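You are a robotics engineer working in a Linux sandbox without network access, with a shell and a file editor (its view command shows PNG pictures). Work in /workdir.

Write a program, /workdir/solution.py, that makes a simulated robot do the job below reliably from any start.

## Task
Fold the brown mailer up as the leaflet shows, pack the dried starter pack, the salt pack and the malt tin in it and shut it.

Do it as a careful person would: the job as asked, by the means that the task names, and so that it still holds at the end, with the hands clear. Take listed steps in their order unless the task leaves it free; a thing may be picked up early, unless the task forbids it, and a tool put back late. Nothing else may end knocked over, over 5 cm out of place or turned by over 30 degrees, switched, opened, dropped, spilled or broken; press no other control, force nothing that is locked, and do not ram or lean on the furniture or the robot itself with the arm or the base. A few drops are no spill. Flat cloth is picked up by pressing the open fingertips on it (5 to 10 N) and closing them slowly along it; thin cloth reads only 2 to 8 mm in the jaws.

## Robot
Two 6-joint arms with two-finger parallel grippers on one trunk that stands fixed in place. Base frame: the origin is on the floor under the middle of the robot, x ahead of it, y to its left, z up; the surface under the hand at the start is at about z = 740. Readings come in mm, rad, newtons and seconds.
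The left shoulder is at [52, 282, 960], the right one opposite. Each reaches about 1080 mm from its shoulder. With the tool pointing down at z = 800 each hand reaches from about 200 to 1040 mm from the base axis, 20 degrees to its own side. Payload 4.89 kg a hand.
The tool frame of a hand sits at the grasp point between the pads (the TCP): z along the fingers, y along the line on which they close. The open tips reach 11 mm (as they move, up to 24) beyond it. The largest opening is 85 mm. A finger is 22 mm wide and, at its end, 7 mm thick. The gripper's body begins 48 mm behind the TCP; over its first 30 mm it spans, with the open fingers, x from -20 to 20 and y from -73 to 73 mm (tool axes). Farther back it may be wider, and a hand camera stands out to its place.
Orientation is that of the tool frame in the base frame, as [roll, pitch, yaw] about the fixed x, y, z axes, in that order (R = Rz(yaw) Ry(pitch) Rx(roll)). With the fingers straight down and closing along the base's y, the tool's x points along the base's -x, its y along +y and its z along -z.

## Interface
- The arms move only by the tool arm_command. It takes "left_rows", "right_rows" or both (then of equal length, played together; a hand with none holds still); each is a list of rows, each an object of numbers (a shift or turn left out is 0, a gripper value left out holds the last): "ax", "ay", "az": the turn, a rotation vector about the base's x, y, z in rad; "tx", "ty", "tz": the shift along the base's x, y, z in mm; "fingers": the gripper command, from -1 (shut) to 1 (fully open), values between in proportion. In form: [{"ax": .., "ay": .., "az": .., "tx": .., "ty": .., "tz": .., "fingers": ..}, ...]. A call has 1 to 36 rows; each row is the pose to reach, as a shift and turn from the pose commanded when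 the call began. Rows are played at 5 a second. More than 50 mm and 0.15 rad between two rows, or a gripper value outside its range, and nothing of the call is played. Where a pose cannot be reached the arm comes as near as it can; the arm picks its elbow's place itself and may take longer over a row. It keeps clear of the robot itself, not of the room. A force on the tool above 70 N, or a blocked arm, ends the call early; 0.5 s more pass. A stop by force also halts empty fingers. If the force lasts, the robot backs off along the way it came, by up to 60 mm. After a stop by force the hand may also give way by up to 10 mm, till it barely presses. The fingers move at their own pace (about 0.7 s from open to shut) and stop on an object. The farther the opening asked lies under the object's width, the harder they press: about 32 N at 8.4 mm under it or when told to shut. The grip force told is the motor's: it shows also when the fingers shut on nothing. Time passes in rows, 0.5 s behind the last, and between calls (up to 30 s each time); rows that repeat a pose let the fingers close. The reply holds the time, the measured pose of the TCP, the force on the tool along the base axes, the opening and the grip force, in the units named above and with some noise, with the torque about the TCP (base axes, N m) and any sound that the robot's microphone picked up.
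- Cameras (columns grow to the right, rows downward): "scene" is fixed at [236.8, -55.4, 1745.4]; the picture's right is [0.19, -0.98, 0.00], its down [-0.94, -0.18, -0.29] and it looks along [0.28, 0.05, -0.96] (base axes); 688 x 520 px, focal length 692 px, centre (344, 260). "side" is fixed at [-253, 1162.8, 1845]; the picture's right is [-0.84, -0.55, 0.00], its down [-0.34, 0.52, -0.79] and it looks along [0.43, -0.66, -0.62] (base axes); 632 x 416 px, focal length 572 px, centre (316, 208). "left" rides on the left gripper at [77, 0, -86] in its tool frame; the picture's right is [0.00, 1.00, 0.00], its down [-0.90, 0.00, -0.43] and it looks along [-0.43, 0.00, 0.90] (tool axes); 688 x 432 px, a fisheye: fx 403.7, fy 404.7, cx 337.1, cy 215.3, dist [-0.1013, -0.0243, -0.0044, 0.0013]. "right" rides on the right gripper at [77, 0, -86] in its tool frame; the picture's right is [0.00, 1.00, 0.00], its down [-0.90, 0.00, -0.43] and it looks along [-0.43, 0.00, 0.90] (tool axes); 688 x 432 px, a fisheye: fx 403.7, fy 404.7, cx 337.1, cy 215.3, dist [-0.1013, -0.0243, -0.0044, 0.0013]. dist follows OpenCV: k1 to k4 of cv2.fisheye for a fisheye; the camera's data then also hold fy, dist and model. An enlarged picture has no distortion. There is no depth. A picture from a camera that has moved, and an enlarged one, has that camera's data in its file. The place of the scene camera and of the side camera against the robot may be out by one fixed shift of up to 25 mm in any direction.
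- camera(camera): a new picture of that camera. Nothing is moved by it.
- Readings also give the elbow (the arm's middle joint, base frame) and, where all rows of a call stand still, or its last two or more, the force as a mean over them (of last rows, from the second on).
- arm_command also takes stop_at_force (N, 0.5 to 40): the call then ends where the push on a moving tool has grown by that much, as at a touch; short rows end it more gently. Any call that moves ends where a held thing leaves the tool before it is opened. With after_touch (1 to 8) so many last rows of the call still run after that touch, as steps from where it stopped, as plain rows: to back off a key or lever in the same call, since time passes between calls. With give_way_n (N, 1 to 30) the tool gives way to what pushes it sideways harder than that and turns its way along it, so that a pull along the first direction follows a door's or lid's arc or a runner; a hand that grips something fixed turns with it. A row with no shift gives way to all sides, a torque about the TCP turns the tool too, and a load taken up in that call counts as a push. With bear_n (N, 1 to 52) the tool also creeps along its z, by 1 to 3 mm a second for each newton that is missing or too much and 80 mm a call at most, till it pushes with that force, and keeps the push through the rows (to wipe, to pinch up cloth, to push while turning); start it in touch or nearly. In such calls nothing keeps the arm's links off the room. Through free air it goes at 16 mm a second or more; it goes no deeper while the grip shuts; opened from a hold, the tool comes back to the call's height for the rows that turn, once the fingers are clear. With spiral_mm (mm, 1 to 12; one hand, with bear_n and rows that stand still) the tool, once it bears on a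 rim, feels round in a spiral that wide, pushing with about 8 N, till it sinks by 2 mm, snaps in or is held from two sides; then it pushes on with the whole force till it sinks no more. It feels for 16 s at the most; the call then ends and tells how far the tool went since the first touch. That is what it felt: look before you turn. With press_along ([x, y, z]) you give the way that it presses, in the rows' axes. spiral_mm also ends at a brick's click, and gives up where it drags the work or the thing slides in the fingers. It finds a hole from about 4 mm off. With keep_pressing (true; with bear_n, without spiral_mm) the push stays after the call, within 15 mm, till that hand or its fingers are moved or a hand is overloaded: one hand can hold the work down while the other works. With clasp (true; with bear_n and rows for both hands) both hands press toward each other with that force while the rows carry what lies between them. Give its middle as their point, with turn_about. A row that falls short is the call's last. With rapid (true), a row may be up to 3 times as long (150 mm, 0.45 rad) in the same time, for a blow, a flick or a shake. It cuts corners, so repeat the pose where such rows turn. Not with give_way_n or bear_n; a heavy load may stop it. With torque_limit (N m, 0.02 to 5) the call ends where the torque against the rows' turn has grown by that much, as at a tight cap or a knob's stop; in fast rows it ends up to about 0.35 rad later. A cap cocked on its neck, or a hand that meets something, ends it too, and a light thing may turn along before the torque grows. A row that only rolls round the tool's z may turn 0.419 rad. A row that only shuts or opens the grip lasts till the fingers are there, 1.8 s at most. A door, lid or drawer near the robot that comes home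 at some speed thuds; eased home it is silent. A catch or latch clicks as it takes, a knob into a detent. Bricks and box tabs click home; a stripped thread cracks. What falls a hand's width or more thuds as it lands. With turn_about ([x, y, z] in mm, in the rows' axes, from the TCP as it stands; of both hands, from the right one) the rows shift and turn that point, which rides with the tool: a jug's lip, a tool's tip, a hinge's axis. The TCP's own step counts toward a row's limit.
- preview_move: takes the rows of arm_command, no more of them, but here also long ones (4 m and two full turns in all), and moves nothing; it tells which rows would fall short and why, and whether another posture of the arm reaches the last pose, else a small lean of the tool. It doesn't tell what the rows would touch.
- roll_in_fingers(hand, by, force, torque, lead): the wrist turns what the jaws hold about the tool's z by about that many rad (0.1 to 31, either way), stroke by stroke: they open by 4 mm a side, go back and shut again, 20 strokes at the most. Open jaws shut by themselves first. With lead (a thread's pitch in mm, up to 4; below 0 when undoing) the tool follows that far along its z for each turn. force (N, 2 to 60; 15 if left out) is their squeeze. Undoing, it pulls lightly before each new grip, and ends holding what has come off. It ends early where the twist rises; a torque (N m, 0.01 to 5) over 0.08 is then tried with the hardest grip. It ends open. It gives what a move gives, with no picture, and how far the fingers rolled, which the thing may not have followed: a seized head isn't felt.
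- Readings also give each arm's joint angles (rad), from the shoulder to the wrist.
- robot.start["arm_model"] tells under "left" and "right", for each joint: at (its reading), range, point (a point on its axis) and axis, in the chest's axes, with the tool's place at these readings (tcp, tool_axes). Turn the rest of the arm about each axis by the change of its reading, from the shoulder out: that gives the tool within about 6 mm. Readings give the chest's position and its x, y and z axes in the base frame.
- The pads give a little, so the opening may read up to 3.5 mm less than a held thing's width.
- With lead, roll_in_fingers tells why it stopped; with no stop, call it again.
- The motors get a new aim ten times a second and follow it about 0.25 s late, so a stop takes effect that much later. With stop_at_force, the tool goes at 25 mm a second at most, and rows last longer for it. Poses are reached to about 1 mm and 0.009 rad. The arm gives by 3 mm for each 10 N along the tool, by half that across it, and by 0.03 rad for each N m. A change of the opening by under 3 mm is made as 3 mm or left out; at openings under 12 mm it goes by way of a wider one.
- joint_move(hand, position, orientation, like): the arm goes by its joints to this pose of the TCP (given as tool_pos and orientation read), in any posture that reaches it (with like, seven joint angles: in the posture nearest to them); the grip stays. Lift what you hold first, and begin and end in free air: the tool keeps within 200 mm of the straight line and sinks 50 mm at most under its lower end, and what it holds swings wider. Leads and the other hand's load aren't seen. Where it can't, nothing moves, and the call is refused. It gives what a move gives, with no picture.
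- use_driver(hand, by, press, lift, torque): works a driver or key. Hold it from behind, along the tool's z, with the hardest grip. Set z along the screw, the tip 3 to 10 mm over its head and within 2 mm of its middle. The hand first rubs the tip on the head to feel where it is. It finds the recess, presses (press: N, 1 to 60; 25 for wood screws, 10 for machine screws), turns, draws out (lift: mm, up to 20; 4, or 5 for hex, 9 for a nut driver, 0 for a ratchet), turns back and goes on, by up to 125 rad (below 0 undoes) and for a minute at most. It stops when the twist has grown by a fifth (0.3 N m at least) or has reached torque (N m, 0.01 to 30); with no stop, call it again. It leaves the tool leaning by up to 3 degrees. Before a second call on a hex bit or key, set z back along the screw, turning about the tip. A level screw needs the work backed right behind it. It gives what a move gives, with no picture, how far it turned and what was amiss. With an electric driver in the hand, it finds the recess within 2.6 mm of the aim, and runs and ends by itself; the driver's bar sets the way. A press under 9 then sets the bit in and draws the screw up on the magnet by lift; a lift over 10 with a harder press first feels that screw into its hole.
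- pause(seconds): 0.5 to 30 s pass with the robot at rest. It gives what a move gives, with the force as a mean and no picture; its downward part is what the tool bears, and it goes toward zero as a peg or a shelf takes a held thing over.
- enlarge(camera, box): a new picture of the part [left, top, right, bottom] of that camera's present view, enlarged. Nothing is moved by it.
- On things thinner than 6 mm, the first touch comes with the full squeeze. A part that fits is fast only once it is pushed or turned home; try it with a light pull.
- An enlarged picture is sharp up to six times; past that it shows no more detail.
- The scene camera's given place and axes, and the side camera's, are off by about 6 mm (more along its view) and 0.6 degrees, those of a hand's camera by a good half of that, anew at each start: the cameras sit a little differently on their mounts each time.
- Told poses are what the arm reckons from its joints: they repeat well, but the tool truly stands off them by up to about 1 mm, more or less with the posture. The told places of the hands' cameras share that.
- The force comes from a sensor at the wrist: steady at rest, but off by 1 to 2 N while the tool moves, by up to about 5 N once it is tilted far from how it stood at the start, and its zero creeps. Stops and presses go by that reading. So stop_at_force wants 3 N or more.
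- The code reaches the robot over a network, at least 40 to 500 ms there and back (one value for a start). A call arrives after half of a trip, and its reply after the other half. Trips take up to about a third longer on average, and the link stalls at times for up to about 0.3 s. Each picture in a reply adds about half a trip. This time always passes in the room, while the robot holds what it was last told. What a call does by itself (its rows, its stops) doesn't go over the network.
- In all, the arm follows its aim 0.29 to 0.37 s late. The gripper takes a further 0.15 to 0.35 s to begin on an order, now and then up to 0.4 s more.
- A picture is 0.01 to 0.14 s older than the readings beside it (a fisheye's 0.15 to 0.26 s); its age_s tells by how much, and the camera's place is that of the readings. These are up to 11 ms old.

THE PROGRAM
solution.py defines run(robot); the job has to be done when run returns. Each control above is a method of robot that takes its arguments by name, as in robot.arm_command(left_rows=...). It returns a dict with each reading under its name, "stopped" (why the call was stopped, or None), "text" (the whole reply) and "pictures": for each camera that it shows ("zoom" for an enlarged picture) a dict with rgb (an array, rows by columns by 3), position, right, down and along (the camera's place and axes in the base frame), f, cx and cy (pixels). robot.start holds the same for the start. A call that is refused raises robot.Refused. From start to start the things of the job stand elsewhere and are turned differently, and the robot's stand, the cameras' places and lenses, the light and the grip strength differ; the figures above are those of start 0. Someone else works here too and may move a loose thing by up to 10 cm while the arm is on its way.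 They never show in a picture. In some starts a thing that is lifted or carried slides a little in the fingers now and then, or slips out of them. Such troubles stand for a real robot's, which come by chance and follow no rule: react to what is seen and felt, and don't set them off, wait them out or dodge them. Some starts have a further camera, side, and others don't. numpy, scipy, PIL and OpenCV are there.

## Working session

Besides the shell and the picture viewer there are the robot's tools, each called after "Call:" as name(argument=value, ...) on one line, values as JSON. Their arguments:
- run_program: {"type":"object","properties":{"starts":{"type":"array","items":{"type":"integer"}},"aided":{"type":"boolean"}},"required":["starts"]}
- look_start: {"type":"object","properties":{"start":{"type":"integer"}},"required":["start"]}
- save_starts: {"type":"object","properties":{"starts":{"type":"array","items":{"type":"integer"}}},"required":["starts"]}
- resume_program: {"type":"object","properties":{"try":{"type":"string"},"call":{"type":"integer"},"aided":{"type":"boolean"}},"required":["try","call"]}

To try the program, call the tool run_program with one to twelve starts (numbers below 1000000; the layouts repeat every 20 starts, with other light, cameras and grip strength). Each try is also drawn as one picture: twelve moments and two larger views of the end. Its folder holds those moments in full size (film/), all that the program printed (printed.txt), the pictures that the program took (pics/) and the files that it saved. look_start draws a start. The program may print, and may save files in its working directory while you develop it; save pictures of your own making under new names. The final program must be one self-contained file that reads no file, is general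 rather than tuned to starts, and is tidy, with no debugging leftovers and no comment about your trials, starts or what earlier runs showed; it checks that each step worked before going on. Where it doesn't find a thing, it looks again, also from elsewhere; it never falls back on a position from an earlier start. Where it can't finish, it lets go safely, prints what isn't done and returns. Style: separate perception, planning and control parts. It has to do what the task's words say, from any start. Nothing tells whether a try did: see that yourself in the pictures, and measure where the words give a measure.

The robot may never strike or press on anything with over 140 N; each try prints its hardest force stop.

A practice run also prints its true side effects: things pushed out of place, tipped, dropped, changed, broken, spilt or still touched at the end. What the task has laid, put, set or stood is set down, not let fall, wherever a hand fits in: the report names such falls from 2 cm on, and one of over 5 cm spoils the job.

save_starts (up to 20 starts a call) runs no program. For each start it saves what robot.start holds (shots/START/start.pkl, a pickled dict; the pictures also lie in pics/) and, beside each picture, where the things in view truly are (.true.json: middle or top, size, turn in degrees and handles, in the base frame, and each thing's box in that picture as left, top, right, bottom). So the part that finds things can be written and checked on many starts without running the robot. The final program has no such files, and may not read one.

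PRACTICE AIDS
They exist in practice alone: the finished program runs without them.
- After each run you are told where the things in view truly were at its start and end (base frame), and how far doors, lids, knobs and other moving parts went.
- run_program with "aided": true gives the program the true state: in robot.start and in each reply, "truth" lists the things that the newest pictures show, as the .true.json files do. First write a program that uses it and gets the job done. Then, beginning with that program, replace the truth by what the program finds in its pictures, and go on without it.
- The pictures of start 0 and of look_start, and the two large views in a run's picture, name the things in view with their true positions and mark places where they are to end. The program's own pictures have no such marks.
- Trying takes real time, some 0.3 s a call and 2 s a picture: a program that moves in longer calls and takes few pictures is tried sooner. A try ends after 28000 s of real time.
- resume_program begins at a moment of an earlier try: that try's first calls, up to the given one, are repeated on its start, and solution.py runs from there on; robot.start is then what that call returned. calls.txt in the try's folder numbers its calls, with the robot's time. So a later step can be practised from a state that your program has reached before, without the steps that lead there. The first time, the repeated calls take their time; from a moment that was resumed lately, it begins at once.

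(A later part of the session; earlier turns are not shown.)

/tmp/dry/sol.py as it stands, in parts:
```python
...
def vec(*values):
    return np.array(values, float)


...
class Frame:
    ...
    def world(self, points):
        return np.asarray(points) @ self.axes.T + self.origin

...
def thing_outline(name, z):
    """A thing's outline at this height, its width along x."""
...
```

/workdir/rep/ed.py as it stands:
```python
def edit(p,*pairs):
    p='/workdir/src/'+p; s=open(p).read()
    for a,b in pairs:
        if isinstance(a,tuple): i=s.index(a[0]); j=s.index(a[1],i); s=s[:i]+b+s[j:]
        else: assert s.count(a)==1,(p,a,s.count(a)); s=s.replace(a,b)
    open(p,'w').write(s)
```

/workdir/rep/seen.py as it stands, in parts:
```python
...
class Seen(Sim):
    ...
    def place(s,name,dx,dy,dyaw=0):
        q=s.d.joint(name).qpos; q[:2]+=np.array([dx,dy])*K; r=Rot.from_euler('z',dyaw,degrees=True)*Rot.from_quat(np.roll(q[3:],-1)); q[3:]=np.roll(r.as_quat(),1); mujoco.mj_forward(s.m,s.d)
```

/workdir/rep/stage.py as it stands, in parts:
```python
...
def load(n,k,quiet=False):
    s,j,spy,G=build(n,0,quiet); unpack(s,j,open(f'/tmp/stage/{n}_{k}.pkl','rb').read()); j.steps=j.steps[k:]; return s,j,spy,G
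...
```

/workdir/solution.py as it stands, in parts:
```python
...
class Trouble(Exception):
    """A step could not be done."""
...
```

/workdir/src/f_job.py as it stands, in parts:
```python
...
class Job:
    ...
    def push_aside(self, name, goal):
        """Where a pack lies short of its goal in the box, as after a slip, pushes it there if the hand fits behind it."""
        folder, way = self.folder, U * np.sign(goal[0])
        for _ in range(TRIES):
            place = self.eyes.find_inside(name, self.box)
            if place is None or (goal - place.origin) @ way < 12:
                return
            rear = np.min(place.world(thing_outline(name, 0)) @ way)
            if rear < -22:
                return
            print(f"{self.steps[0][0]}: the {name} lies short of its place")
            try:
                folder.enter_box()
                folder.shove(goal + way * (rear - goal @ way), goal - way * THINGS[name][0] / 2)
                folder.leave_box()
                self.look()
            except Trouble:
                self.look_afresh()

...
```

```bash
cd /workdir; cat > /tmp/e2.py <<'EOF'
from ed import edit
edit('f_job.py',('''            rear = np.min(place.world(thing_outline(name, 0)) @ way)
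            if rear < -22:
                return
''','''            rear = min(place.world(thing_outline(name, 0)), key=lambda point: point @ way)
            if rear @ way < -22:
                return
'''),('''goal + way * (rear - goal @ way), goal''','''vec(rear[0], goal[1], 0), goal'''))
EOF
PYTHONPATH=rep python3 /tmp/e2.py; ./mk; cat runs/061_start182/printed.txt; sed -n 55,150p runs/061_start182/calls.txt | awk '{printf "%s:%s:%s ", $1,$2,substr($4,1,3)}'; echo; ls runs/061_start182/pics | grep png | head -40 | tr '\n' ' '; sed -n '/def fold_front_wall/,/def _fold_in/p' src/e_skills.py; sed -n '/def hold_down/,/def pinch/p' src/e_skills.py
```

```text
raising the front and back walls: the right hand was stopped: stopped in row 4 (right hand): the force on the tool passed its limit at 70 N (the readings are from after the stop); the commanded pose is now the measured one
The mailer is folded, packed and shut.
55:125.9:arm 56:127.2:arm 57:128.4:arm 58:129.7:arm 59:131.0:arm 60:134.9:arm 61:138.8:arm 62:141.3:arm 63:142.8:arm 64:143.8:arm 65:149.7:arm 66:151.2:arm 67:152.8:arm 68:157.9:arm 69:158.1:enl 70:158.8:cam 71:159.1:cam 72:159.4:cam 73:166.1:arm 74:167.8:arm 75:171.4:arm 76:173.5:arm 77:175.4:arm 78:177.1:arm 79:178.6:arm 80:180.0:arm 81:181.1:arm 82:187.2:arm 83:187.4:enl 84:191.0:arm 85:197.6:arm 86:199.3:arm 87:202.0:arm 88:204.1:arm 89:207.2:arm 90:208.4:arm 91:209.5:arm 92:210.6:arm 93:211.7:arm 94:214.8:arm 95:235.5:pau 96:238.4:arm 97:238.6:enl 98:239.0:cam 99:241.2:arm 100:245.8:arm 101:247.5:arm 102:249.0:arm 103:250.7:arm 104:252.2:arm 105:254.8:arm 106:256.4:arm 107:257.7:arm 108:258.8:arm 109:259.9:arm 110:264.4:arm 111:265.9:arm 112:268.5:arm 113:270.1:arm 114:272.3:arm 115:274.1:arm 116:277.8:arm 117:298.5:pau 118:301.8:arm 119:306.5:arm 120:308.0:arm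 121:309.5:arm 122:311.1:arm 123:311.3:enl 124:311.6:cam 125:312.0:cam 126:313.3:enl 127:313.6:cam 128:313.9:cam 129:316.8:arm 130:318.4:arm 131:321.7:arm 132:323.7:arm 133:325.0:arm 134:326.1:arm 135:326.3:enl 136:326.7:cam 137:330.8:arm 138:334.1:arm 139:337.4:arm 140:337.6:enl 141:338.0:cam 142:341.9:arm 143:345.6:arm 144:349.4:pau 145:351.6:arm 146:354.6:arm 147:354.8:enl 148:355.1:cam 149:359.2:arm 150:363.1:arm 
000_left.png 000_right.png 000_scene.png 000_side.png 004_scene.png 008_left.png 012_left.png 018_right.png 022_right.png 025_scene.png 026_scene.png 027_left.png 028_right.png 041_zoom.png 054_zoom.png 063_zoom.png 064_right.png 089_zoom.png 090_scene.png 091_left.png 092_right.png 106_zoom.png 123_zoom.png 124_left.png 152_zoom.png 153_left.png 154_right.png 155_zoom.png 156_left.png 157_right.png 165_zoom.png 166_left.png 171_zoom.png 172_left.png 179_zoom.png 180_left.png 189_zoom.png 190_left.png 195_zoom.png 196_left.png     def fold_front_wall(self, angle, top):
        """Bends the front wall far over, as it springs back a good part of the way."""
        pose = lambda a: wall_pinch(45, U, 17, a)
        self.hold_front("right", angle)
        sunk = UP * (self.here("right").origin[2] - pose(88).origin[2])
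        self.move("right", [pose(a).moved(sunk) for a in sweep(88, top, 6)])
        self.hands.wait(20)
        self.move("right", [pose(a).moved(sunk) for a in sweep(top, 88, 8)])

    def scoop(self, hand, point, axes, pivot, heel, pitch):
        """Slides the shut fingers under a flat panel while the other hand tips the mailer up by its front wall."""
        holder, under = OTHER[hand], tip_at(point, axes)
        outside = under.moved(-unit(axes[:, 2] * vec(1, 1, 0)) * 60)
        level, about = self.here(holder), vec(SIDE[holder] * pivot, -HALF_DEPTH, 0)
        spin = turn(V, SIDE[holder] * heel) @ turn(U, pitch)
        self.move(holder, [Frame(about + spin @ (level.origin - about), spin @ level.axes)], step=15)
        try:
            self.swing(hand, outside.moved(UP * 60), 0)
            self.travel(hand, [outside, under], step=40)
        finally:
            self.move(holder, [level], step=15)

    def fold_back_wall(self, top):
        """Swings back wall, lid and flap up together, and far over."""
        hinge = vec(-54, HALF_DEPTH, 0)
        axes = lambda a: turn(UP, -np.interp(a, (75, 140), (12, 55))) @ stance(U, -60)
        pose = lambda a: tip_against(panel_point(hinge, V, a, 184), -V * sin(a) + UP * cos(a), axes(a))
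        self.hold_front("right")
        self.scoop("left", vec(-54, 238, 13), axes(0), 200, 15, 16)
        self.release("right", 44)
        self.hold_down("right", vec(8, 2, CARD), stance(0.4 * U - V, 22, -16))
        self.move("left", [pose(a) for a in np.r_[sweep(12, 96, 7), sweep(84, 36, 12)]])
        self.release("right")
        self.hold_side("right")
        self.move("left", [pose(a) for a in sweep(44, top, 8)])
        self.hands.wait(20)
        back = [pose(a) for a in sweep(top, 60, 13)]
        self.park("left", back + [back[-1].moved(vec(-150, 0, 20))])
        self.let_go("right")

    # --- ears and wings ---

    def _fold_in(self, hand, hinge, end, radius, lean, lean_back, slack, first, top):
    def hold_down(self, hand, point, axes, opening=0, force=28):
        touch = tip_against(point, -UP, axes, opening)
        self.swing(hand, touch.moved(UP * 70).drawn_back(30), opening)
        self.travel(hand, [touch.moved(UP * 10)], step=30)
        self.doing[hand] = "pressing"
        self.hands.press(hand, self.box * touch, force)

    def hold_side(self, hand):
        s = SIDE[hand]
        self.hold_down(hand, vec(s * 178, 0, CARD), stance(s * U, s * 22), 70, 24)

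    def pinch(self, hand):
```

```bash
cd /workdir; P=runs/061_start182/pics; sed -n 28,56p runs/061_start182/calls.txt | awk '{printf "%s:%s:%s ", $1,$2,substr($4,1,3)}'; echo; python3 sheet.py view/a.png 3 0.66 $P/026_scene.png $P/041_zoom.png $P/054_zoom.png $P/063_zoom.png $P/064_right.png $P/089_zoom.png; sed -n '/def drag/,/def slide/p' src/e_skills.py; sed -n '/def prise(/,/    def [a-z_]*(self/p' src/c_plan.py
```

```text
28:66.5:arm 29:68.1:arm 30:73.9:arm 31:74.1:enl 32:80.7:arm 33:82.4:arm 34:83.6:arm 35:84.7:arm 36:85.8:arm 37:87.3:arm 38:88.8:arm 39:90.3:arm 40:95.9:arm 41:96.1:enl 42:102.1:arm 43:103.6:arm 44:105.2:arm 45:106.3:arm 46:113.3:arm 47:114.5:pau 48:114.7:enl 49:115.0:cam 50:117.4:arm 51:118.9:arm 52:120.3:arm 53:121.8:arm 54:124.2:arm 55:125.9:arm 56:127.2:arm 
    def drag(self, distance):
        """Draws the flat blank away from the robot under the right fingertips, which slip a little."""
        way = U @ self.box.axes
        self.hold_down("right", BLANK_MIDDLE + way * 40 + UP * CARD, self.box.axes.T @ stance(-V), 0, 32)
        self.move("right", [self.here("right").moved(way * distance * 1.15)], step=12)

    def peer_at_edge(self, hand, u):
        self.swing(hand, tip_at(PRISING_SPOT + (u, 0, 110), PRISING), 0)
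        self.hands.wait(0.5)
        self.doing[hand] = "peering"

    def prise_front_wall(self, hand, u, squeeze):
        """Presses the fingertips against the flat wall's edge, carries it up by friction, then pushes it on."""
        hinge = vec(u, -HALF_DEPTH, 0)
        pose = lambda a, r: tip_against(panel_point(hinge, -V, a, r), V, PRISING)
        beside = pose(0, WALL + 7)
        self.travel(hand, [beside.moved(UP * 10)], step=30)
        free = self.hands.force(hand) @ self.box.axes[:, 1]
        down = self.box.inverse() * self.hands.skim(hand, self.box * beside)
        advance = 9.0
        while True:
            self.move(hand, [down.moved(V * advance)] * 2, step=4)
            missing = squeeze + self.hands.force(hand) @ self.box.axes[:, 1] - free
            if missing < 2:
                break
            advance += min(missing / 3.0, 4.0)
            if advance > 28:
                raise Trouble("the front wall's edge was not felt")
        interference = squeeze / 3.5
        hinge = hinge + V * (advance - 7 - interference)
        path = [pose(a, WALL - interference) for a in np.r_[sweep(3, 24, 3), sweep(29, 44, 5)]]
        self.move(hand, path + [pose(42, WALL), pose(36, WALL + 6), pose(12, WALL + 8)])
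        low = lambda a: pose(a, WALL).moved(-UP * np.interp(a, (4, 24, 90), (0, 18, 13)))
        self.move(hand, [low(a) for a in sweep(8, 88, 8)] + [pose(a, 48) for a in sweep(96, 115, 8)])
        back = [pose(a, 48) for a in sweep(115, 90, 13)] + [low(a) for a in (76, 60, 44)]
        self.travel(hand, back + [low(44).moved(vec(0, -15, 90))])

    def slide(self, hand, side, route, angle):
    def prise(self, box):
        """Which hand lifts the front wall, where along its edge, and how the other hand leans as it holds the base."""
        options = []
        for lifter, u in product(SIDE, (28, -28, 60, -60)):
            arm, holder = self.arms[lifter], self.arms[OTHER[lifter]]
            path = [box * tip_at(PRISING_SPOT + (u, v, z), PRISING) for v, z in ((0, 110), (0, 0), (91, 45))]
            lifting = [arm.capsules(joints) for joints in arm.follow(path)]
            if len(lifting) < len(path) or self.overhang(path[1].origin) > 0:
                continue
            cramp = max(0, 400 - np.linalg.norm((path[1].origin - arm.points[0])[:2]))  # near its foot an arm touches harshly
            for azimuth, side in product(range(10, 180, 20), (1, -1)):
                lean = vec(cos(azimuth), sin(azimuth), 0)
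                axes = turn(np.cross(UP, lean), 30) @ stance(side * lean)
                reached = holder.follow([box * tip_at(HOLDING_SPOT + UP * z, axes) for z in (90, 0)])
                if len(reached) == 2:
                    holding = holder.capsules(reached[-1])
                    apart = min(gaps(holding, each).min() for each in lifting)
                    behind = min(map(self._room_behind, [holding, *lifting]))
                    options.append((min(apart, 65) + 2 * min(behind, 15) - abs(u) / 10 - cramp / 4 + side, lifter, u, axes))
        if not options:
            raise Trouble("the blank is out of reach")
        return max(options, key=lambda option: option[0])[1:]

    def _costs(self, outlines, yaw, pivot):
```

View /workdir/view/a.png

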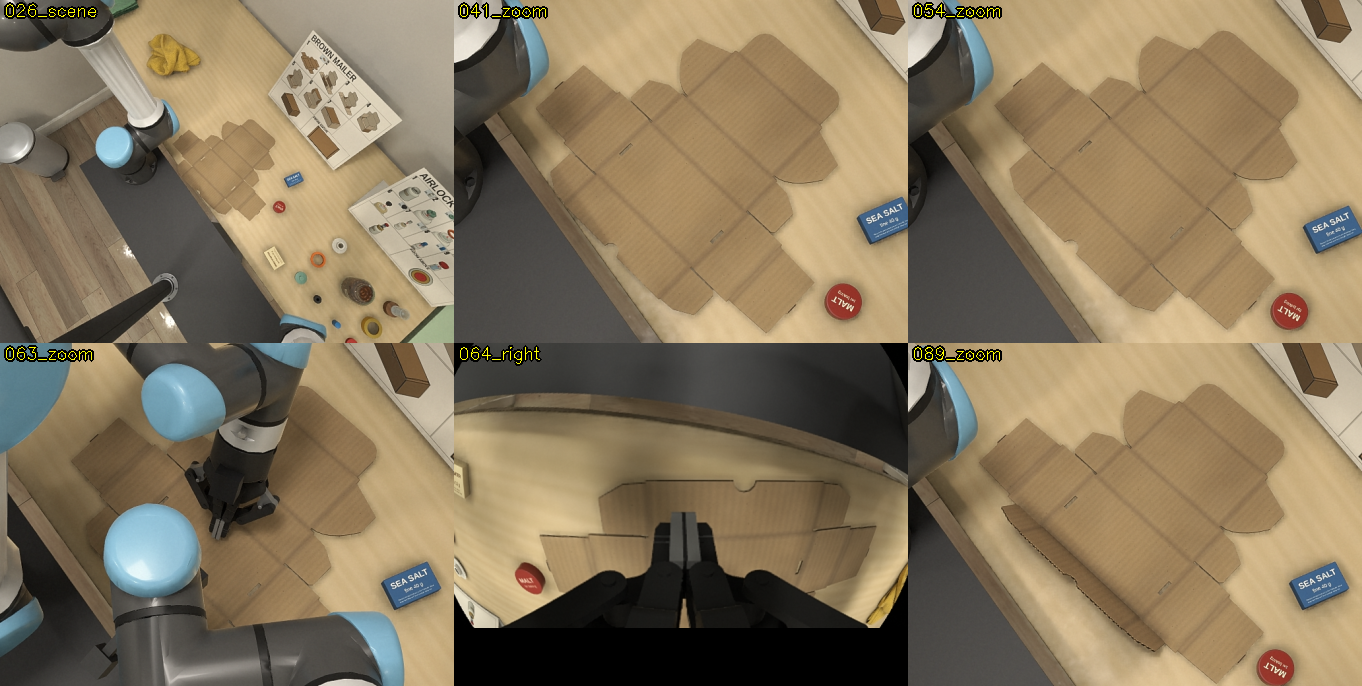

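```bash
cd /workdir; sed -n 1,41p runs/061_start182/calls.txt | awk '{printf "%s:%s:%s ", $1,$2,substr($4,1,3)}'; echo; python3 - <<'EOF'
import json
for f in ('041_zoom','054_zoom','026_scene'):
    print(f,json.load(open(f'/workdir/runs/061_start182/pics/{f}.json')))
EOF
ls runs/061_start182/film; for d in runs/0[45]*_start*; do [ -f $d/log.txt ] && grep -H -B3 "  drag" $d/log.txt | cut -c1-200; done | tail -40
```

```text
1:4.2:arm 2:9.9:arm 3:10.1:cam 4:15.5:arm 5:16.7:pau 6:16.9:cam 7:22.9:arm 8:24.1:pau 9:24.3:cam 10:31.0:arm 11:36.8:arm 12:38.0:pau 13:38.1:cam 14:43.2:arm 15:44.4:pau 16:44.6:cam 17:50.6:arm 18:50.8:cam 19:51.7:cam 20:52.0:cam 21:52.3:cam 22:58.6:arm 23:60.1:arm 24:61.4:arm 25:62.5:arm 26:63.5:arm 27:65.0:arm 28:66.5:arm 29:68.1:arm 30:73.9:arm 31:74.1:enl 32:80.7:arm 33:82.4:arm 34:83.6:arm 35:84.7:arm 36:85.8:arm 37:87.3:arm 38:88.8:arm 39:90.3:arm 40:95.9:arm 41:96.1:enl 
041_zoom {'position': [169.7, -32.8, 1755.9], 'right': [0.8058, -0.5921, 0.0], 'down': [-0.5718, -0.7782, -0.2597], 'along': [0.1538, 0.2093, -0.9657], 'f': 1171.6, 'cx': 355.8, 'cy': 298.4, 'age_s': 0.126}
054_zoom {'position': [169.7, -32.8, 1755.9], 'right': [0.8058, -0.5921, 0.0], 'down': [-0.5718, -0.7782, -0.2597], 'along': [0.1538, 0.2093, -0.9657], 'f': 1178.3, 'cx': 342.5, 'cy': 312.0, 'age_s': 0.121}
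026_scene {'position': [169.7, -32.8, 1755.9], 'right': [0.8058, -0.5921, 0.0], 'down': [-0.5718, -0.7782, -0.2597], 'along': [0.1538, 0.2093, -0.9657], 'f': 396.5, 'cx': 344.0, 'cy': 260.0, 'age_s': 0.098}
00_0s.png
01_37s.png
02_65s.png
03_96s.png
04_143s.png
05_198s.png
06_317s.png
07_440s.png
08_610s.png
09_714s.png
10_819s.png
11_958s.png
runs/044_start82/log.txt-  21 t 51 map edge 188 back 680 {'malt': ['402 -22 -90'], 'drie': ['268 -155 -5'], 'salt': ['518 28 -105']} sc 0.70,0.35,0.34,0.76,0.37,0.29,0.86,0.43,0.38
runs/044_start82/log.txt-  21 t 51 gauged 294 229 -82 err(0.0 0.2 0.3) [[2.6, -14.9, 2.7, -0.0, 0.1, -0.1], [-0.1, 1.5, -0.6, -0.2, 0.2, -0.1], [1.2, -1.2, -4.7, -0.0, 0.1, 0.2]] 
runs/044_start82/log.txt-  26 t 67   hold_down right err(0.2 -0.7 0.0) R[ 8.5 -6.7 31.1] w0.0  
runs/044_start82/log.txt:  27 t 69   drag  err(-6.1 -50.5 -0.9) R[ -0.9 -12.5  29.2] w0.0  
runs/044_start99/log.txt-  21 t 50 map edge 180 back 656 {'malt': ['515 -12 -90'], 'drie': ['322 -168 -85'], 'salt': ['488 -155 -160']} sc 0.73,0.34,0.33,0.63,0.37,0.29,0.87,0.43,0.42
runs/044_start99/log.txt-  21 t 50 gauged 297 174 -90 err(0.6 -0.0 0.2) [[-22.3, -11.3, -7.4, -0.0, 0.2, 0.3], [0.1, -1.4, -1.0, 0.1, 0.0, -0.2], [0.0, 2.5, -6.6, -0.4, -0.1, 0.1]] 
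runs/044_start99/log.txt-  26 t 66   hold_down right err(0.4 -0.3 -0.0) R[ 8.6 -6.2 32.8] w0.0  
runs/044_start99/log.txt:  27 t 67   drag  err(2.1 -42.1 -0.5) R[  0.3 -12.7  31.1] w0.0  
runs/045_start102/log.txt-  21 t 49 map edge 181 back 680 {'malt': ['405 -20 -90'], 'drie': ['272 -152 -5'], 'salt': ['520 30 -105']} sc 0.67,0.35,0.34,0.68,0.34,0.30,0.87,0.43,0.42
runs/045_start102/log.txt-  21 t 49 gauged 295 230 -81 err(-0.6 0.9 0.7) [[14.0, 20.1, 0.2, 0.0, 0.0, 0.3], [0.4, 1.2, -2.0, -0.3, 0.3, -0.1], [3.5, -1.3, 1.2, -0.2, 0.3, 0.2]] 
runs/045_start102/log.txt-  26 t 60   hold_down right err(-0.4 0.5 0.5) R[ 7.3 -6.7 29.8] w0.0  
runs/045_start102/log.txt:  27 t 62   drag  err(-4.1 -40.2 -0.2) R[ -0.3 -13.1  29.4] w0.0  
```

```bash
cd /workdir; P=runs/061_start182; python3 - <<'EOF'
import cv2,numpy as np
P='/workdir/runs/061_start182/'
a=cv2.imread(P+'film/02_65s.png'); print(a.shape)
s=cv2.imread(P+'pics/026_scene.png')
import json
def warp(f):
    j=json.load(open(P+'pics/'+f+'.json')); im=cv2.imread(P+'pics/'+f+'.png')
    k=1171.6/j['f']; M=np.array([[k,0,355.8-k*j['cx']],[0,k,298.4-k*j['cy']]])
    return cv2.warpAffine(im,M,(688,520),flags=cv2.INTER_CUBIC)
ims=[cv2.resize(a,(688,520)),warp('026_scene'),warp('041_zoom'),warp('054_zoom')]
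cv2.imwrite('/workdir/view/a.png',np.vstack([np.hstack(ims[:2]),np.hstack(ims[2:])]))
EOF
```

```text
(400, 640, 3)
```

View /workdir/view/a.png

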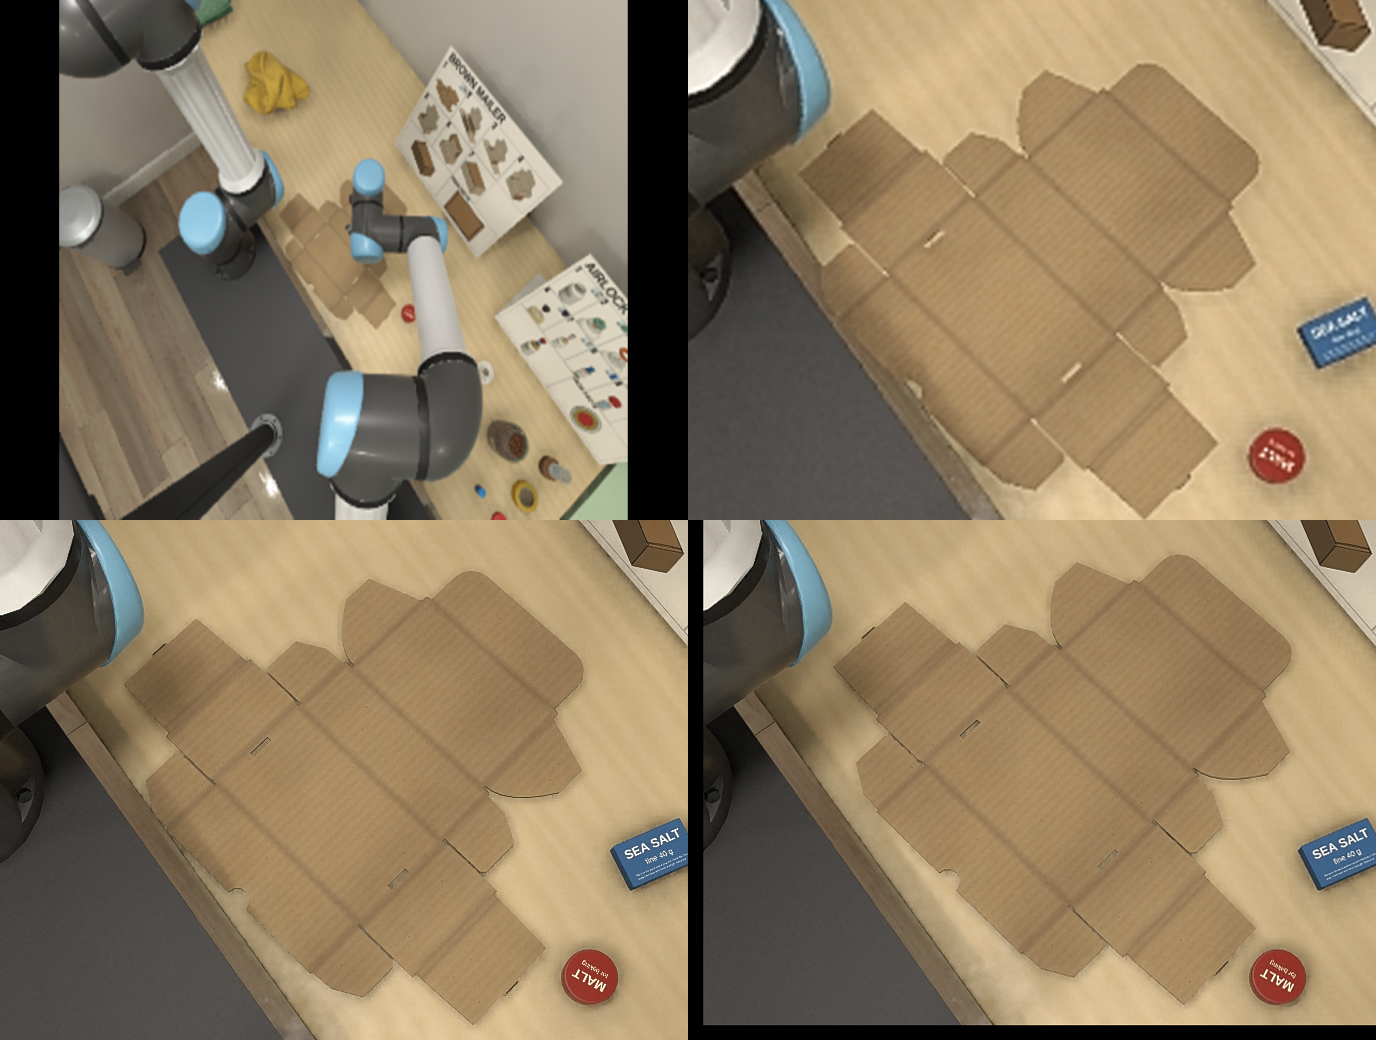

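```bash
cd /workdir; cat > /tmp/x_tw.py <<'EOF'

def tweak(j,spy):
    import sys
    sh=j.folder.shove
    def shove(a,b):
        if sys._getframe(1).f_code.co_name=='stow': raise Trouble('shove left out for the test')
        return sh(a,b)
    j.folder.shove=shove
EOF
cat mk; cat src/x_dev.py /tmp/x_tw.py > /tmp/x_dev2.py; ./mk /tmp/x_dev2.py; tail -12 solution.py; python3 -c "import ast;ast.parse(open('solution.py').read())"
```

```text
#!/bin/bash
cd /workdir; python3 build.py src/a_geometry.py src/b_vision.py src/c_arms.py src/c_plan.py src/d_control.py src/e_skills.py src/f_job.py "$@"
    def Job(r): j=_Job(r); spy.watch(j); globals().get('tweak',lambda *a:0)(j,spy); return j
    try: _run(spy)
    except Exception: traceback.print_exc(); spy.say(traceback.format_exc())
    finally: pickle.dump(spy.saved,open('saved.pkl','wb')); spy.say('end',spy.state(True))

def tweak(j,spy):
    import sys
    sh=j.folder.shove
    def shove(a,b):
        if sys._getframe(1).f_code.co_name=='stow': raise Trouble('shove left out for the test')
        return sh(a,b)
    j.folder.shove=shove
```

Call:
run_program(starts=[315,192,193,196,202,208])

```text
start 315: the program ran to its end; ended at 978 s after 490 calls; force stops 1, the hardest at 70 N; side effects: none; picture: runs/062_start315/film.png
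truly, at the start (base frame, mm): brown mailer middle [438.0, 126.0, 741.0], turned -105.0 degrees; dried starter pack middle [510.0, -120.0, 748.0], turned 171.0 degrees; brown mailer inside top [442.0, 125.0, 743.0], turned -105.0 degrees; salt pack middle [635.0, -127.0, 748.0], turned 94.0 degrees; malt tin middle [382.0, -257.0, 748.0], turned 127.0 degrees; brown mailer left lid wing middle [623.0, 183.0, 741.0], turned to 0.0 degrees (shut 90.0, open 0.0); brown mailer left back ear middle [546.0, 213.0, 741.0], turned to 0.0 degrees (shut 90.0, open 0.0); brown mailer lid middle [595.0, 83.0, 741.0], turned to -0.0 degrees (shut 90.0, open 0.0); leaflet middle [849.0, 69.0, 873.0], turned -87.0 degrees; brown mailer tuck flap middle [669.0, 62.0, 741.0], turned to -0.0 degrees (shut 90.0, open 0.0); brown mailer back wall middle [517.0, 104.0, 741.0], turned to -0.0 degrees (shut 90.0, open 0.0); brown mailer left wall top middle [480.0, 278.0, 741.0], turned to -0.0 degrees (shut 90.0, open 0.0); brown mailer left outer wall middle [471.0, 245.0, 741.0], turned to -0.0 degrees (shut 90.0, open 0.0); brown mailer left inner wall middle [489.0, 310.0, 741.0], turned to -0.0 degrees (shut 90.0, open 0.0); lid disc middle [590.0, -360.0, 750.0], turned -90.0 degrees; jar seal middle [495.0, -350.0, 745.0], turned -90.0 degrees
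truly, at the end (base frame, mm): brown mailer middle [439.0, 218.0, 741.0], turned 0.0 degrees; dried starter pack middle [393.0, 218.0, 751.0], turned -90.0 degrees; brown mailer inside top [439.0, 222.0, 743.0], turned 0.0 degrees; salt pack middle [494.0, 217.0, 751.0], turned -91.0 degrees; malt tin middle [442.0, 217.0, 751.0], turned -143.0 degrees; airlock bell middle [405.0, -540.0, 755.0], turned -90.0 degrees; raisin jar middle [525.0, -490.0, 799.0], turned -90.0 degrees; airlock block middle [590.0, -620.0, 750.0], turned -90.0 degrees; bored bung middle [405.0, -445.0, 749.0], turned -90.0 degrees; stoneware weight middle [405.0, -360.0, 752.0], turned -90.0 degrees; jar seal middle [495.0, -350.0, 745.0], turned -90.0 degrees; lid disc middle [590.0, -360.0, 750.0], turned -90.0 degrees
truly, parts that move: brown mailer left lid wing turns from 90 (shut) to 0 (open) degrees: 0 at the start, -1.3 to 158.3 on the way, 90.2 at the end; brown mailer left back ear turns from 90 (shut) to 0 (open) degrees: 0 at the start, -1.1 to 148.8 on the way, 89.5 at the end; brown mailer lid turns from 90 (shut) to 0 (open) degrees: -0 at the start, -2.5 to 91.5 on the way, 91.5 at the end; brown mailer tuck flap turns from 90 (shut) to 0 (open) degrees: -0 at the start, -0.5 to 115.3 on the way, 88.1 at the end; brown mailer back wall turns from 90 (shut) to 0 (open) degrees: -0 at the start, -0 to 91.3 on the way, 91.1 at the end; brown mailer left wall top turns from 90 (shut) to 0 (open) degrees: -0 at the start, -0.1 to 99.2 on the way, 94.6 at the end; brown mailer left outer wall turns from 90 (shut) to 0 (open) degrees: -0 at the start, -0 to 90.4 on the way, 89.6 at the end; brown mailer left inner wall turns from 90 (shut) to 0 (open) degrees: -0 at the start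, -0.1 to 109.3 on the way, 84.7 at the end
raising the front and back walls: the right hand was stopped: stopped in row 2 (left hand): the force on the tool passed its limit at 70 N (the readings are from after the stop); the commanded pose is now the measured one
packing the three things: something was in the fingers' way
packing the three things: the dried starter pack lies short of its place
packing the three things: the salt pack lies short of its place
The mailer is folded, packed and shut.

start 192: the program ran to its end; ended at 956 s after 468 calls; force stops 0; side effects: none; picture: runs/062_start192/film.png
truly, at the start (base frame, mm): brown mailer middle [439.0, 241.0, 741.0], turned -108.0 degrees; dried starter pack middle [321.0, -150.0, 748.0], turned -120.0 degrees; brown mailer inside top [443.0, 240.0, 743.0], turned -108.0 degrees; salt pack middle [378.0, -28.0, 748.0], turned -34.0 degrees; malt tin middle [488.0, -95.0, 748.0], turned 145.0 degrees; brown mailer left back ear middle [550.0, 324.0, 741.0], turned to 0.0 degrees (shut 90.0, open 0.0); brown mailer back wall middle [517.0, 216.0, 741.0], turned to -0.0 degrees (shut 90.0, open 0.0); brown mailer left outer wall middle [477.0, 359.0, 741.0], turned to -0.0 degrees (shut 90.0, open 0.0); brown mailer left lid wing middle [625.0, 291.0, 741.0], turned to 0.0 degrees (shut 90.0, open 0.0); lid disc middle [540.0, -260.0, 750.0], turned -90.0 degrees; brown mailer left wall top middle [487.0, 392.0, 741.0], turned to -0.0 degrees (shut 90.0, open 0.0); brown mailer lid middle [594.0, 192.0, 741.0], turned to -0.0 degrees (shut 90.0, open 0.0); brown mailer left inner wall middle [497.0, 423.0, 741.0], turned to -0.0 degrees (shut 90.0, open 0.0); jar seal middle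 [445.0, -250.0, 745.0], turned -90.0 degrees; brown mailer left front ear middle [397.0, 373.0, 741.0], turned to -0.0 degrees (shut 90.0, open 0.0); brown mailer front wall middle [361.0, 266.0, 741.0], turned to 0.0 degrees (shut 90.0, open 0.0)
truly, at the end (base frame, mm): brown mailer middle [457.0, 220.0, 741.0], turned 0.0 degrees; dried starter pack middle [409.0, 221.0, 751.0], turned -90.0 degrees; brown mailer inside top [457.0, 224.0, 743.0], turned 0.0 degrees; salt pack middle [510.0, 220.0, 751.0], turned 90.0 degrees; malt tin middle [460.0, 221.0, 751.0], turned -125.0 degrees; airlock block middle [540.0, -520.0, 750.0], turned -90.0 degrees; airlock bell middle [355.0, -440.0, 755.0], turned -90.0 degrees; raisin jar middle [475.0, -390.0, 799.0], turned -90.0 degrees; mill deck middle [490.0, -943.0, 758.0], turned -90.0 degrees; yellow t-shirt middle [492.0, 789.0, 766.0], its own corners (two of the hem, then the upper outer ends) [[510.0, 781.0, 741.0], [476.0, 840.0, 741.0], [454.0, 876.0, 745.0], [558.0, 716.0, 741.0]], the middle of its top edge [492.0, 904.0, 741.0], 24% lying open; deck rest middle [490.0, -943.0, 746.0], turned -90.0 degrees; notched side panel middle [614.0, -952.0, 783.0], turned -90.0 degrees; bored bung middle [355.0, -345.0, 749.0], turned -90.0 degrees; plain back panel middle [650.0, -952.0, 783.0], turned -90.0 degrees
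truly, parts that move: brown mailer left back ear turns from 90 (shut) to 0 (open) degrees: 0 at the start, -1.2 to 150.4 on the way, 89.5 at the end; brown mailer back wall turns from 90 (shut) to 0 (open) degrees: -0 at the start, -0 to 91.3 on the way, 91.1 at the end; brown mailer left outer wall turns from 90 (shut) to 0 (open) degrees: -0 at the start, -0 to 90.4 on the way, 89.6 at the end; brown mailer left lid wing turns from 90 (shut) to 0 (open) degrees: 0 at the start, -1.3 to 158.8 on the way, 90.6 at the end; brown mailer left wall top turns from 90 (shut) to 0 (open) degrees: -0 at the start, -0 to 99.3 on the way, 94.5 at the end; brown mailer lid turns from 90 (shut) to 0 (open) degrees: -0 at the start, -2.7 to 91.5 on the way, 91.5 at the end; brown mailer left inner wall turns from 90 (shut) to 0 (open) degrees: -0 at the start, -0 to 109.5 on the way, 84.8 at the end; brown mailer left front ear turns from 90 (shut) to 0 (open) degrees: -0 at the start, -19.9 to 156.5 on the way, 89.4 at the end
packing the three things: the dried starter pack lies short of its place
packing the three things: the thing slipped out of the fingers
packing the three things: the salt pack lies short of its place
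The mailer is folded, packed and shut.

start 193: the program ran to its end; ended at 1032 s after 448 calls; force stops 0; side effects: none; picture: runs/062_start193/film.png
truly, at the start (base frame, mm): brown mailer middle [427.0, 122.0, 741.0], turned 11.0 degrees; dried starter pack middle [274.0, -76.0, 748.0], turned -179.0 degrees; brown mailer inside top [426.0, 126.0, 743.0], turned 11.0 degrees; salt pack middle [440.0, -134.0, 748.0], turned 10.0 degrees; malt tin middle [503.0, -47.0, 748.0], turned -96.0 degrees; leaflet middle [759.0, 146.0, 873.0], turned -92.0 degrees; brown mailer right back ear middle [522.0, 223.0, 741.0], turned to 0.0 degrees (shut 90.0, open 0.0); brown mailer right inner wall middle [614.0, 158.0, 741.0], turned to -0.0 degrees (shut 90.0, open 0.0); brown mailer right wall top middle [582.0, 152.0, 741.0], turned to -0.0 degrees (shut 90.0, open 0.0); brown mailer right lid wing middle [499.0, 302.0, 741.0], turned to 0.0 degrees (shut 90.0, open 0.0); brown mailer right outer wall middle [548.0, 146.0, 741.0], turned to -0.0 degrees (shut 90.0, open 0.0); brown mailer right front ear middle [552.0, 64.0, 741.0], turned to -0.0 degrees (shut 90.0, open 0.0); brown mailer back wall middle [411.0, 203.0, 741.0], turned to -0.0 degrees (shut 90.0, open 0.0); lid disc middle [490.0, -260.0, 750.0], turned -90.0 degrees; brown mailer lid middle [396.0, 282.0, 741.0], turned to -0.0 degrees (shut 90.0, open 0.0); leaflet middle [704.0, -390.0, 873.0], turned -90.0 degrees
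truly, at the end (base frame, mm): brown mailer middle [441.0, 217.0, 741.0], turned 0.0 degrees; dried starter pack middle [391.0, 216.0, 751.0], turned -90.0 degrees; brown mailer inside top [441.0, 221.0, 743.0], turned 0.0 degrees; salt pack middle [498.0, 217.0, 751.0], turned 91.0 degrees; malt tin middle [444.0, 216.0, 751.0], turned -9.0 degrees; airlock block middle [490.0, -520.0, 750.0], turned -90.0 degrees; raisin jar middle [425.0, -390.0, 799.0], turned -90.0 degrees; yellow t-shirt middle [442.0, 789.0, 766.0], its own corners (two of the hem, then the upper outer ends) [[460.0, 781.0, 741.0], [426.0, 840.0, 741.0], [404.0, 876.0, 745.0], [508.0, 716.0, 741.0]], the middle of its top edge [442.0, 904.0, 741.0], 24% lying open; airlock bell middle [305.0, -440.0, 755.0], turned -90.0 degrees; mill deck middle [440.0, -943.0, 758.0], turned -90.0 degrees; deck rest middle [440.0, -943.0, 746.0], turned -90.0 degrees; notched side panel middle [564.0, -952.0, 783.0], turned -90.0 degrees; plain back panel middle [600.0, -952.0, 783.0], turned -90.0 degrees; leaflet middle [704.0, -390.0, 873.0], turned -90.0 degrees; notched side panel middle [636.0, -952.0, 783.0], turned -90.0 degrees; bored bung middle [305.0, -345.0, 749.0], turned -90.0 degrees
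truly, parts that move: brown mailer right back ear turns from 90 (shut) to 0 (open) degrees: 0 at the start, -3.3 to 149.8 on the way, 89.5 at the end; brown mailer right inner wall turns from 90 (shut) to 0 (open) degrees: -0 at the start, -0 to 109.8 on the way, 85.6 at the end; brown mailer right wall top turns from 90 (shut) to 0 (open) degrees: -0 at the start, -0.6 to 99 on the way, 93.7 at the end; brown mailer right lid wing turns from 90 (shut) to 0 (open) degrees: 0 at the start, 0 to 158.1 on the way, 91 at the end; brown mailer right outer wall turns from 90 (shut) to 0 (open) degrees: -0 at the start, -0 to 90.4 on the way, 89.6 at the end; brown mailer right front ear turns from 90 (shut) to 0 (open) degrees: -0 at the start, -18.6 to 158.3 on the way, 89.4 at the end; brown mailer back wall turns from 90 (shut) to 0 (open) degrees: -0 at the start, -0 to 91.3 on the way, 91.1 at the end; brown mailer lid turns from 90 (shut) to 0 (open) degrees: -0 at the start, -2.3 to 91.2 on the way, 91.2 at the end
packing the three things: the dried starter pack lies short of its place
packing the three things: the salt pack lies short of its place
The mailer is folded, packed and shut.

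start 196: the program ran to its end; ended at 1023 s after 468 calls; force stops 0; side effects: none; picture: runs/062_start196/film.png
truly, at the start (base frame, mm): brown mailer middle [468.0, 216.0, 741.0], turned 32.0 degrees; dried starter pack middle [516.0, -213.0, 748.0], turned -66.0 degrees; brown mailer inside top [466.0, 220.0, 743.0], turned 32.0 degrees; salt pack middle [412.0, 3.0, 748.0], turned -110.0 degrees; malt tin middle [625.0, 36.0, 748.0], turned 170.0 degrees; brown mailer right inner wall middle [629.0, 318.0, 741.0], turned to -0.0 degrees (shut 90.0, open 0.0); brown mailer right wall top middle [601.0, 301.0, 741.0], turned to -0.0 degrees (shut 90.0, open 0.0); brown mailer right outer wall middle [572.0, 283.0, 741.0], turned to -0.0 degrees (shut 90.0, open 0.0); brown mailer right back ear middle [519.0, 345.0, 741.0], turned to 0.0 degrees (shut 90.0, open 0.0); brown mailer right front ear middle [606.0, 208.0, 741.0], turned to -0.0 degrees (shut 90.0, open 0.0); brown mailer right lid wing middle [469.0, 409.0, 741.0], turned to 0.0 degrees (shut 90.0, open 0.0); lid disc middle [540.0, -310.0, 750.0], turned -90.0 degrees; jar seal middle [445.0, -300.0, 745.0], turned -90.0 degrees; brown mailer back wall middle [424.0, 286.0, 741.0], turned to -0.0 degrees (shut 90.0, open 0.0); brown mailer front wall middle [511.0, 147.0, 741.0], turned to 0.0 degrees (shut 90.0, open 0.0); leaflet middle [804.0, 62.0, 873.0], turned -90.0 degrees
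truly, at the end (base frame, mm): brown mailer middle [441.0, 218.0, 741.0], turned 0.0 degrees; dried starter pack middle [391.0, 217.0, 751.0], turned 90.0 degrees; brown mailer inside top [441.0, 222.0, 743.0], turned 0.0 degrees; salt pack middle [495.0, 217.0, 751.0], turned -90.0 degrees; malt tin middle [444.0, 217.0, 751.0], turned -94.0 degrees; airlock block middle [540.0, -570.0, 750.0], turned -90.0 degrees; raisin jar middle [475.0, -440.0, 799.0], turned -90.0 degrees; airlock bell middle [355.0, -490.0, 755.0], turned -90.0 degrees; bored bung middle [355.0, -395.0, 749.0], turned -90.0 degrees; yellow t-shirt middle [492.0, 739.0, 766.0], its own corners (two of the hem, then the upper outer ends) [[510.0, 731.0, 741.0], [476.0, 790.0, 741.0], [454.0, 826.0, 745.0], [558.0, 666.0, 741.0]], the middle of its top edge [492.0, 854.0, 741.0], 24% lying open; mill deck middle [490.0, -993.0, 758.0], turned -90.0 degrees; leaflet middle [754.0, -440.0, 873.0], turned -90.0 degrees; deck rest middle [490.0, -993.0, 746.0], turned -90.0 degrees
truly, parts that move: brown mailer right inner wall turns from 90 (shut) to 0 (open) degrees: -0 at the start, -0 to 110.3 on the way, 84.9 at the end; brown mailer right wall top turns from 90 (shut) to 0 (open) degrees: -0 at the start, -0.6 to 98.8 on the way, 94.4 at the end; brown mailer right outer wall turns from 90 (shut) to 0 (open) degrees: -0 at the start, -0 to 90.4 on the way, 89.6 at the end; brown mailer right back ear turns from 90 (shut) to 0 (open) degrees: 0 at the start, -3.2 to 148.2 on the way, 89.5 at the end; brown mailer right front ear turns from 90 (shut) to 0 (open) degrees: -0 at the start, -19.8 to 157 on the way, 89.4 at the end; brown mailer right lid wing turns from 90 (shut) to 0 (open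) degrees: 0 at the start, 0 to 157.7 on the way, 90.4 at the end; brown mailer back wall turns from 90 (shut) to 0 (open) degrees: -0 at the start, -0 to 91.3 on the way, 91.1 at the end; brown mailer front wall turns from 90 (shut) to 0 (open) degrees: 0 at the start, 0 to 145.1 on the way, 89.3 at the end
packing the three things: the dried starter pack lies short of its place
packing the three things: the salt pack lies short of its place
packing the three things: the thing was not where the fingers closed
The mailer is folded, packed and shut.

start 202: the program ran to its end; ended at 1007 s after 461 calls; force stops 0; side effects: none; picture: runs/062_start202/film.png
truly, at the start (base frame, mm): brown mailer middle [294.0, 229.0, 741.0], turned -82.0 degrees; dried starter pack middle [270.0, -150.0, 748.0], turned 84.0 degrees; brown mailer inside top [298.0, 230.0, 743.0], turned -82.0 degrees; salt pack middle [517.0, 30.0, 748.0], turned -13.0 degrees; malt tin middle [402.0, -20.0, 748.0], turned 114.0 degrees; lid disc middle [490.0, -260.0, 750.0], turned -90.0 degrees; brown mailer left lid wing middle [440.0, 356.0, 741.0], turned to 0.0 degrees (shut 90.0, open 0.0); jar seal middle [395.0, -250.0, 745.0], turned -90.0 degrees; brown mailer tuck flap middle [531.0, 264.0, 741.0], turned to -0.0 degrees (shut 90.0, open 0.0); brown mailer right lid wing middle [470.0, 150.0, 741.0], turned to 0.0 degrees (shut 90.0, open 0.0); brown mailer left back ear middle [358.0, 352.0, 741.0], turned to 0.0 degrees (shut 90.0, open 0.0); brown mailer lid middle [455.0, 253.0, 741.0], turned to -0.0 degrees (shut 90.0, open 0.0); brown mailer right inner wall middle [322.0, 40.0, 741.0], turned to -0.0 degrees (shut 90.0, open 0.0); brown mailer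 right back ear middle [390.0, 130.0, 741.0], turned to 0.0 degrees (shut 90.0, open 0.0); leaflet middle [766.0, 174.0, 873.0], turned -91.0 degrees; leaflet middle [704.0, -390.0, 873.0], turned -90.0 degrees
truly, at the end (base frame, mm): brown mailer middle [417.0, 218.0, 741.0], turned 0.0 degrees; dried starter pack middle [364.0, 221.0, 751.0], turned 85.0 degrees; salt pack middle [472.0, 221.0, 751.0], turned 98.0 degrees; airlock block middle [490.0, -520.0, 750.0], turned -90.0 degrees; raisin jar middle [425.0, -390.0, 799.0], turned -90.0 degrees; yellow t-shirt middle [442.0, 789.0, 766.0], its own corners (two of the hem, then the upper outer ends) [[460.0, 781.0, 741.0], [426.0, 840.0, 741.0], [404.0, 876.0, 745.0], [508.0, 716.0, 741.0]], the middle of its top edge [442.0, 904.0, 741.0], 24% lying open; airlock bell middle [305.0, -440.0, 755.0], turned -90.0 degrees; mill deck middle [440.0, -943.0, 758.0], turned -90.0 degrees; deck rest middle [440.0, -943.0, 746.0], turned -90.0 degrees; notched side panel middle [564.0, -952.0, 783.0], turned -90.0 degrees; plain back panel middle [600.0, -952.0, 783.0], turned -90.0 degrees; leaflet middle [704.0, -390.0, 873.0], turned -90.0 degrees; notched side panel middle [636.0, -952.0, 783.0], turned -90.0 degrees; bored bung middle [305.0, -345.0, 749.0], turned -90.0 degrees; panel rack middle [600.0, -952.0, 750.0], turned -90.0 degrees
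truly, parts that move: brown mailer left lid wing turns from 90 (shut) to 0 (open) degrees: 0 at the start, -1.3 to 157.1 on the way, 90.6 at the end; brown mailer tuck flap turns from 90 (shut) to 0 (open) degrees: -0 at the start, -0.5 to 114 on the way, 88.1 at the end; brown mailer right lid wing turns from 90 (shut) to 0 (open) degrees: 0 at the start, 0 to 158.8 on the way, 90.4 at the end; brown mailer left back ear turns from 90 (shut) to 0 (open) degrees: 0 at the start, -1.2 to 151.2 on the way, 89.5 at the end; brown mailer lid turns from 90 (shut) to 0 (open) degrees: -0 at the start, -2.9 to 91.5 on the way, 91.5 at the end; brown mailer right inner wall turns from 90 (shut) to 0 (open) degrees: -0 at the start, -0 to 109.8 on the way, 85.6 at the end; brown mailer right back ear turns from 90 (shut) to 0 (open) degrees: 0 at the start, -2.9 to 152.4 on the way, 89.4 at the end; brown mailer right wall top turns from 90 (shut) to 0 (open) degrees: -0 at the start, -0.6 to 99.2 on the way, 93.7 at the end
packing the three things: the dried starter pack lies short of its place
packing the three things: the dried starter pack lies short of its place
packing the three things: the salt pack lies short of its place
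The mailer is folded, packed and shut.

start 208: the program ran to its end; ended at 1034 s after 459 calls; force stops 0; side effects: none; picture: runs/062_start208/film.png
truly, at the start (base frame, mm): brown mailer middle [497.0, 162.0, 741.0], turned 115.0 degrees; dried starter pack middle [432.0, -210.0, 748.0], turned -78.0 degrees; brown mailer inside top [493.0, 161.0, 743.0], turned 115.0 degrees; salt pack middle [678.0, -174.0, 748.0], turned -174.0 degrees; malt tin middle [585.0, -120.0, 748.0], turned 95.0 degrees; lid disc middle [640.0, -310.0, 750.0], turned -90.0 degrees; jar seal middle [545.0, -300.0, 745.0], turned -90.0 degrees; brown mailer right front ear middle [522.0, 298.0, 741.0], turned to -0.0 degrees (shut 90.0, open 0.0); brown mailer front wall middle [571.0, 197.0, 741.0], turned to 0.0 degrees (shut 90.0, open 0.0); raisin jar middle [575.0, -440.0, 799.0], turned -90.0 degrees; stoneware weight middle [455.0, -310.0, 752.0], turned -90.0 degrees; leaflet middle [854.0, -440.0, 873.0], turned -90.0 degrees; brown mailer right outer wall middle [444.0, 274.0, 741.0], turned to -0.0 degrees (shut 90.0, open 0.0); brown mailer right wall top middle [429.0, 305.0, 741.0], turned to -0.0 degrees (shut 90.0, open 0.0); brown mailer right inner wall middle [415.0, 335.0, 741.0], turned to 0.0 degrees (shut 90.0, open 0.0); brown mailer left front ear middle [618.0, 95.0, 741.0], turned to -0.0 degrees (shut 90.0, open 0.0)
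truly, at the end (base frame, mm): brown mailer middle [457.0, 220.0, 741.0], turned 0.0 degrees; brown mailer inside top [457.0, 224.0, 743.0], turned 0.0 degrees; salt pack middle [510.0, 219.0, 751.0], turned -90.0 degrees; airlock bell middle [455.0, -490.0, 755.0], turned -90.0 degrees; raisin jar middle [575.0, -440.0, 799.0], turned -90.0 degrees; airlock block middle [640.0, -570.0, 750.0], turned -90.0 degrees; bored bung middle [455.0, -395.0, 749.0], turned -90.0 degrees
truly, parts that move: brown mailer right front ear turns from 90 (shut) to 0 (open) degrees: -0 at the start, -14 to 156.4 on the way, 89.4 at the end; brown mailer front wall turns from 90 (shut) to 0 (open) degrees: 0 at the start, 0 to 143.2 on the way, 89.2 at the end; brown mailer right outer wall turns from 90 (shut) to 0 (open) degrees: -0 at the start, -0 to 90.4 on the way, 89.6 at the end; brown mailer right wall top turns from 90 (shut) to 0 (open) degrees: -0 at the start, -0.7 to 98.5 on the way, 93.8 at the end; brown mailer right inner wall turns from 90 (shut) to 0 (open) degrees: 0 at the start, 0 to 109.7 on the way, 85.5 at the end; brown mailer left front ear turns from 90 (shut) to 0 (open) degrees: -0 at the start, -14 to 155.9 on the way, 89.4 at the end; brown mailer left inner wall turns from 90 (shut) to 0 (open) degrees: -0 at the start, -0 to 109.6 on the way, 84.7 at the end; brown mailer left wall top turns from 90 (shut) to 0 (open) degrees: -0 at the start, -0 to 99.6 on the way, 94.7 at the end
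packing the three things: the dried starter pack lies short of its place
packing the three things: the salt pack lies short of its place
packing the three things: the thing was not where the fingers closed
The mailer is folded, packed and shut.
```

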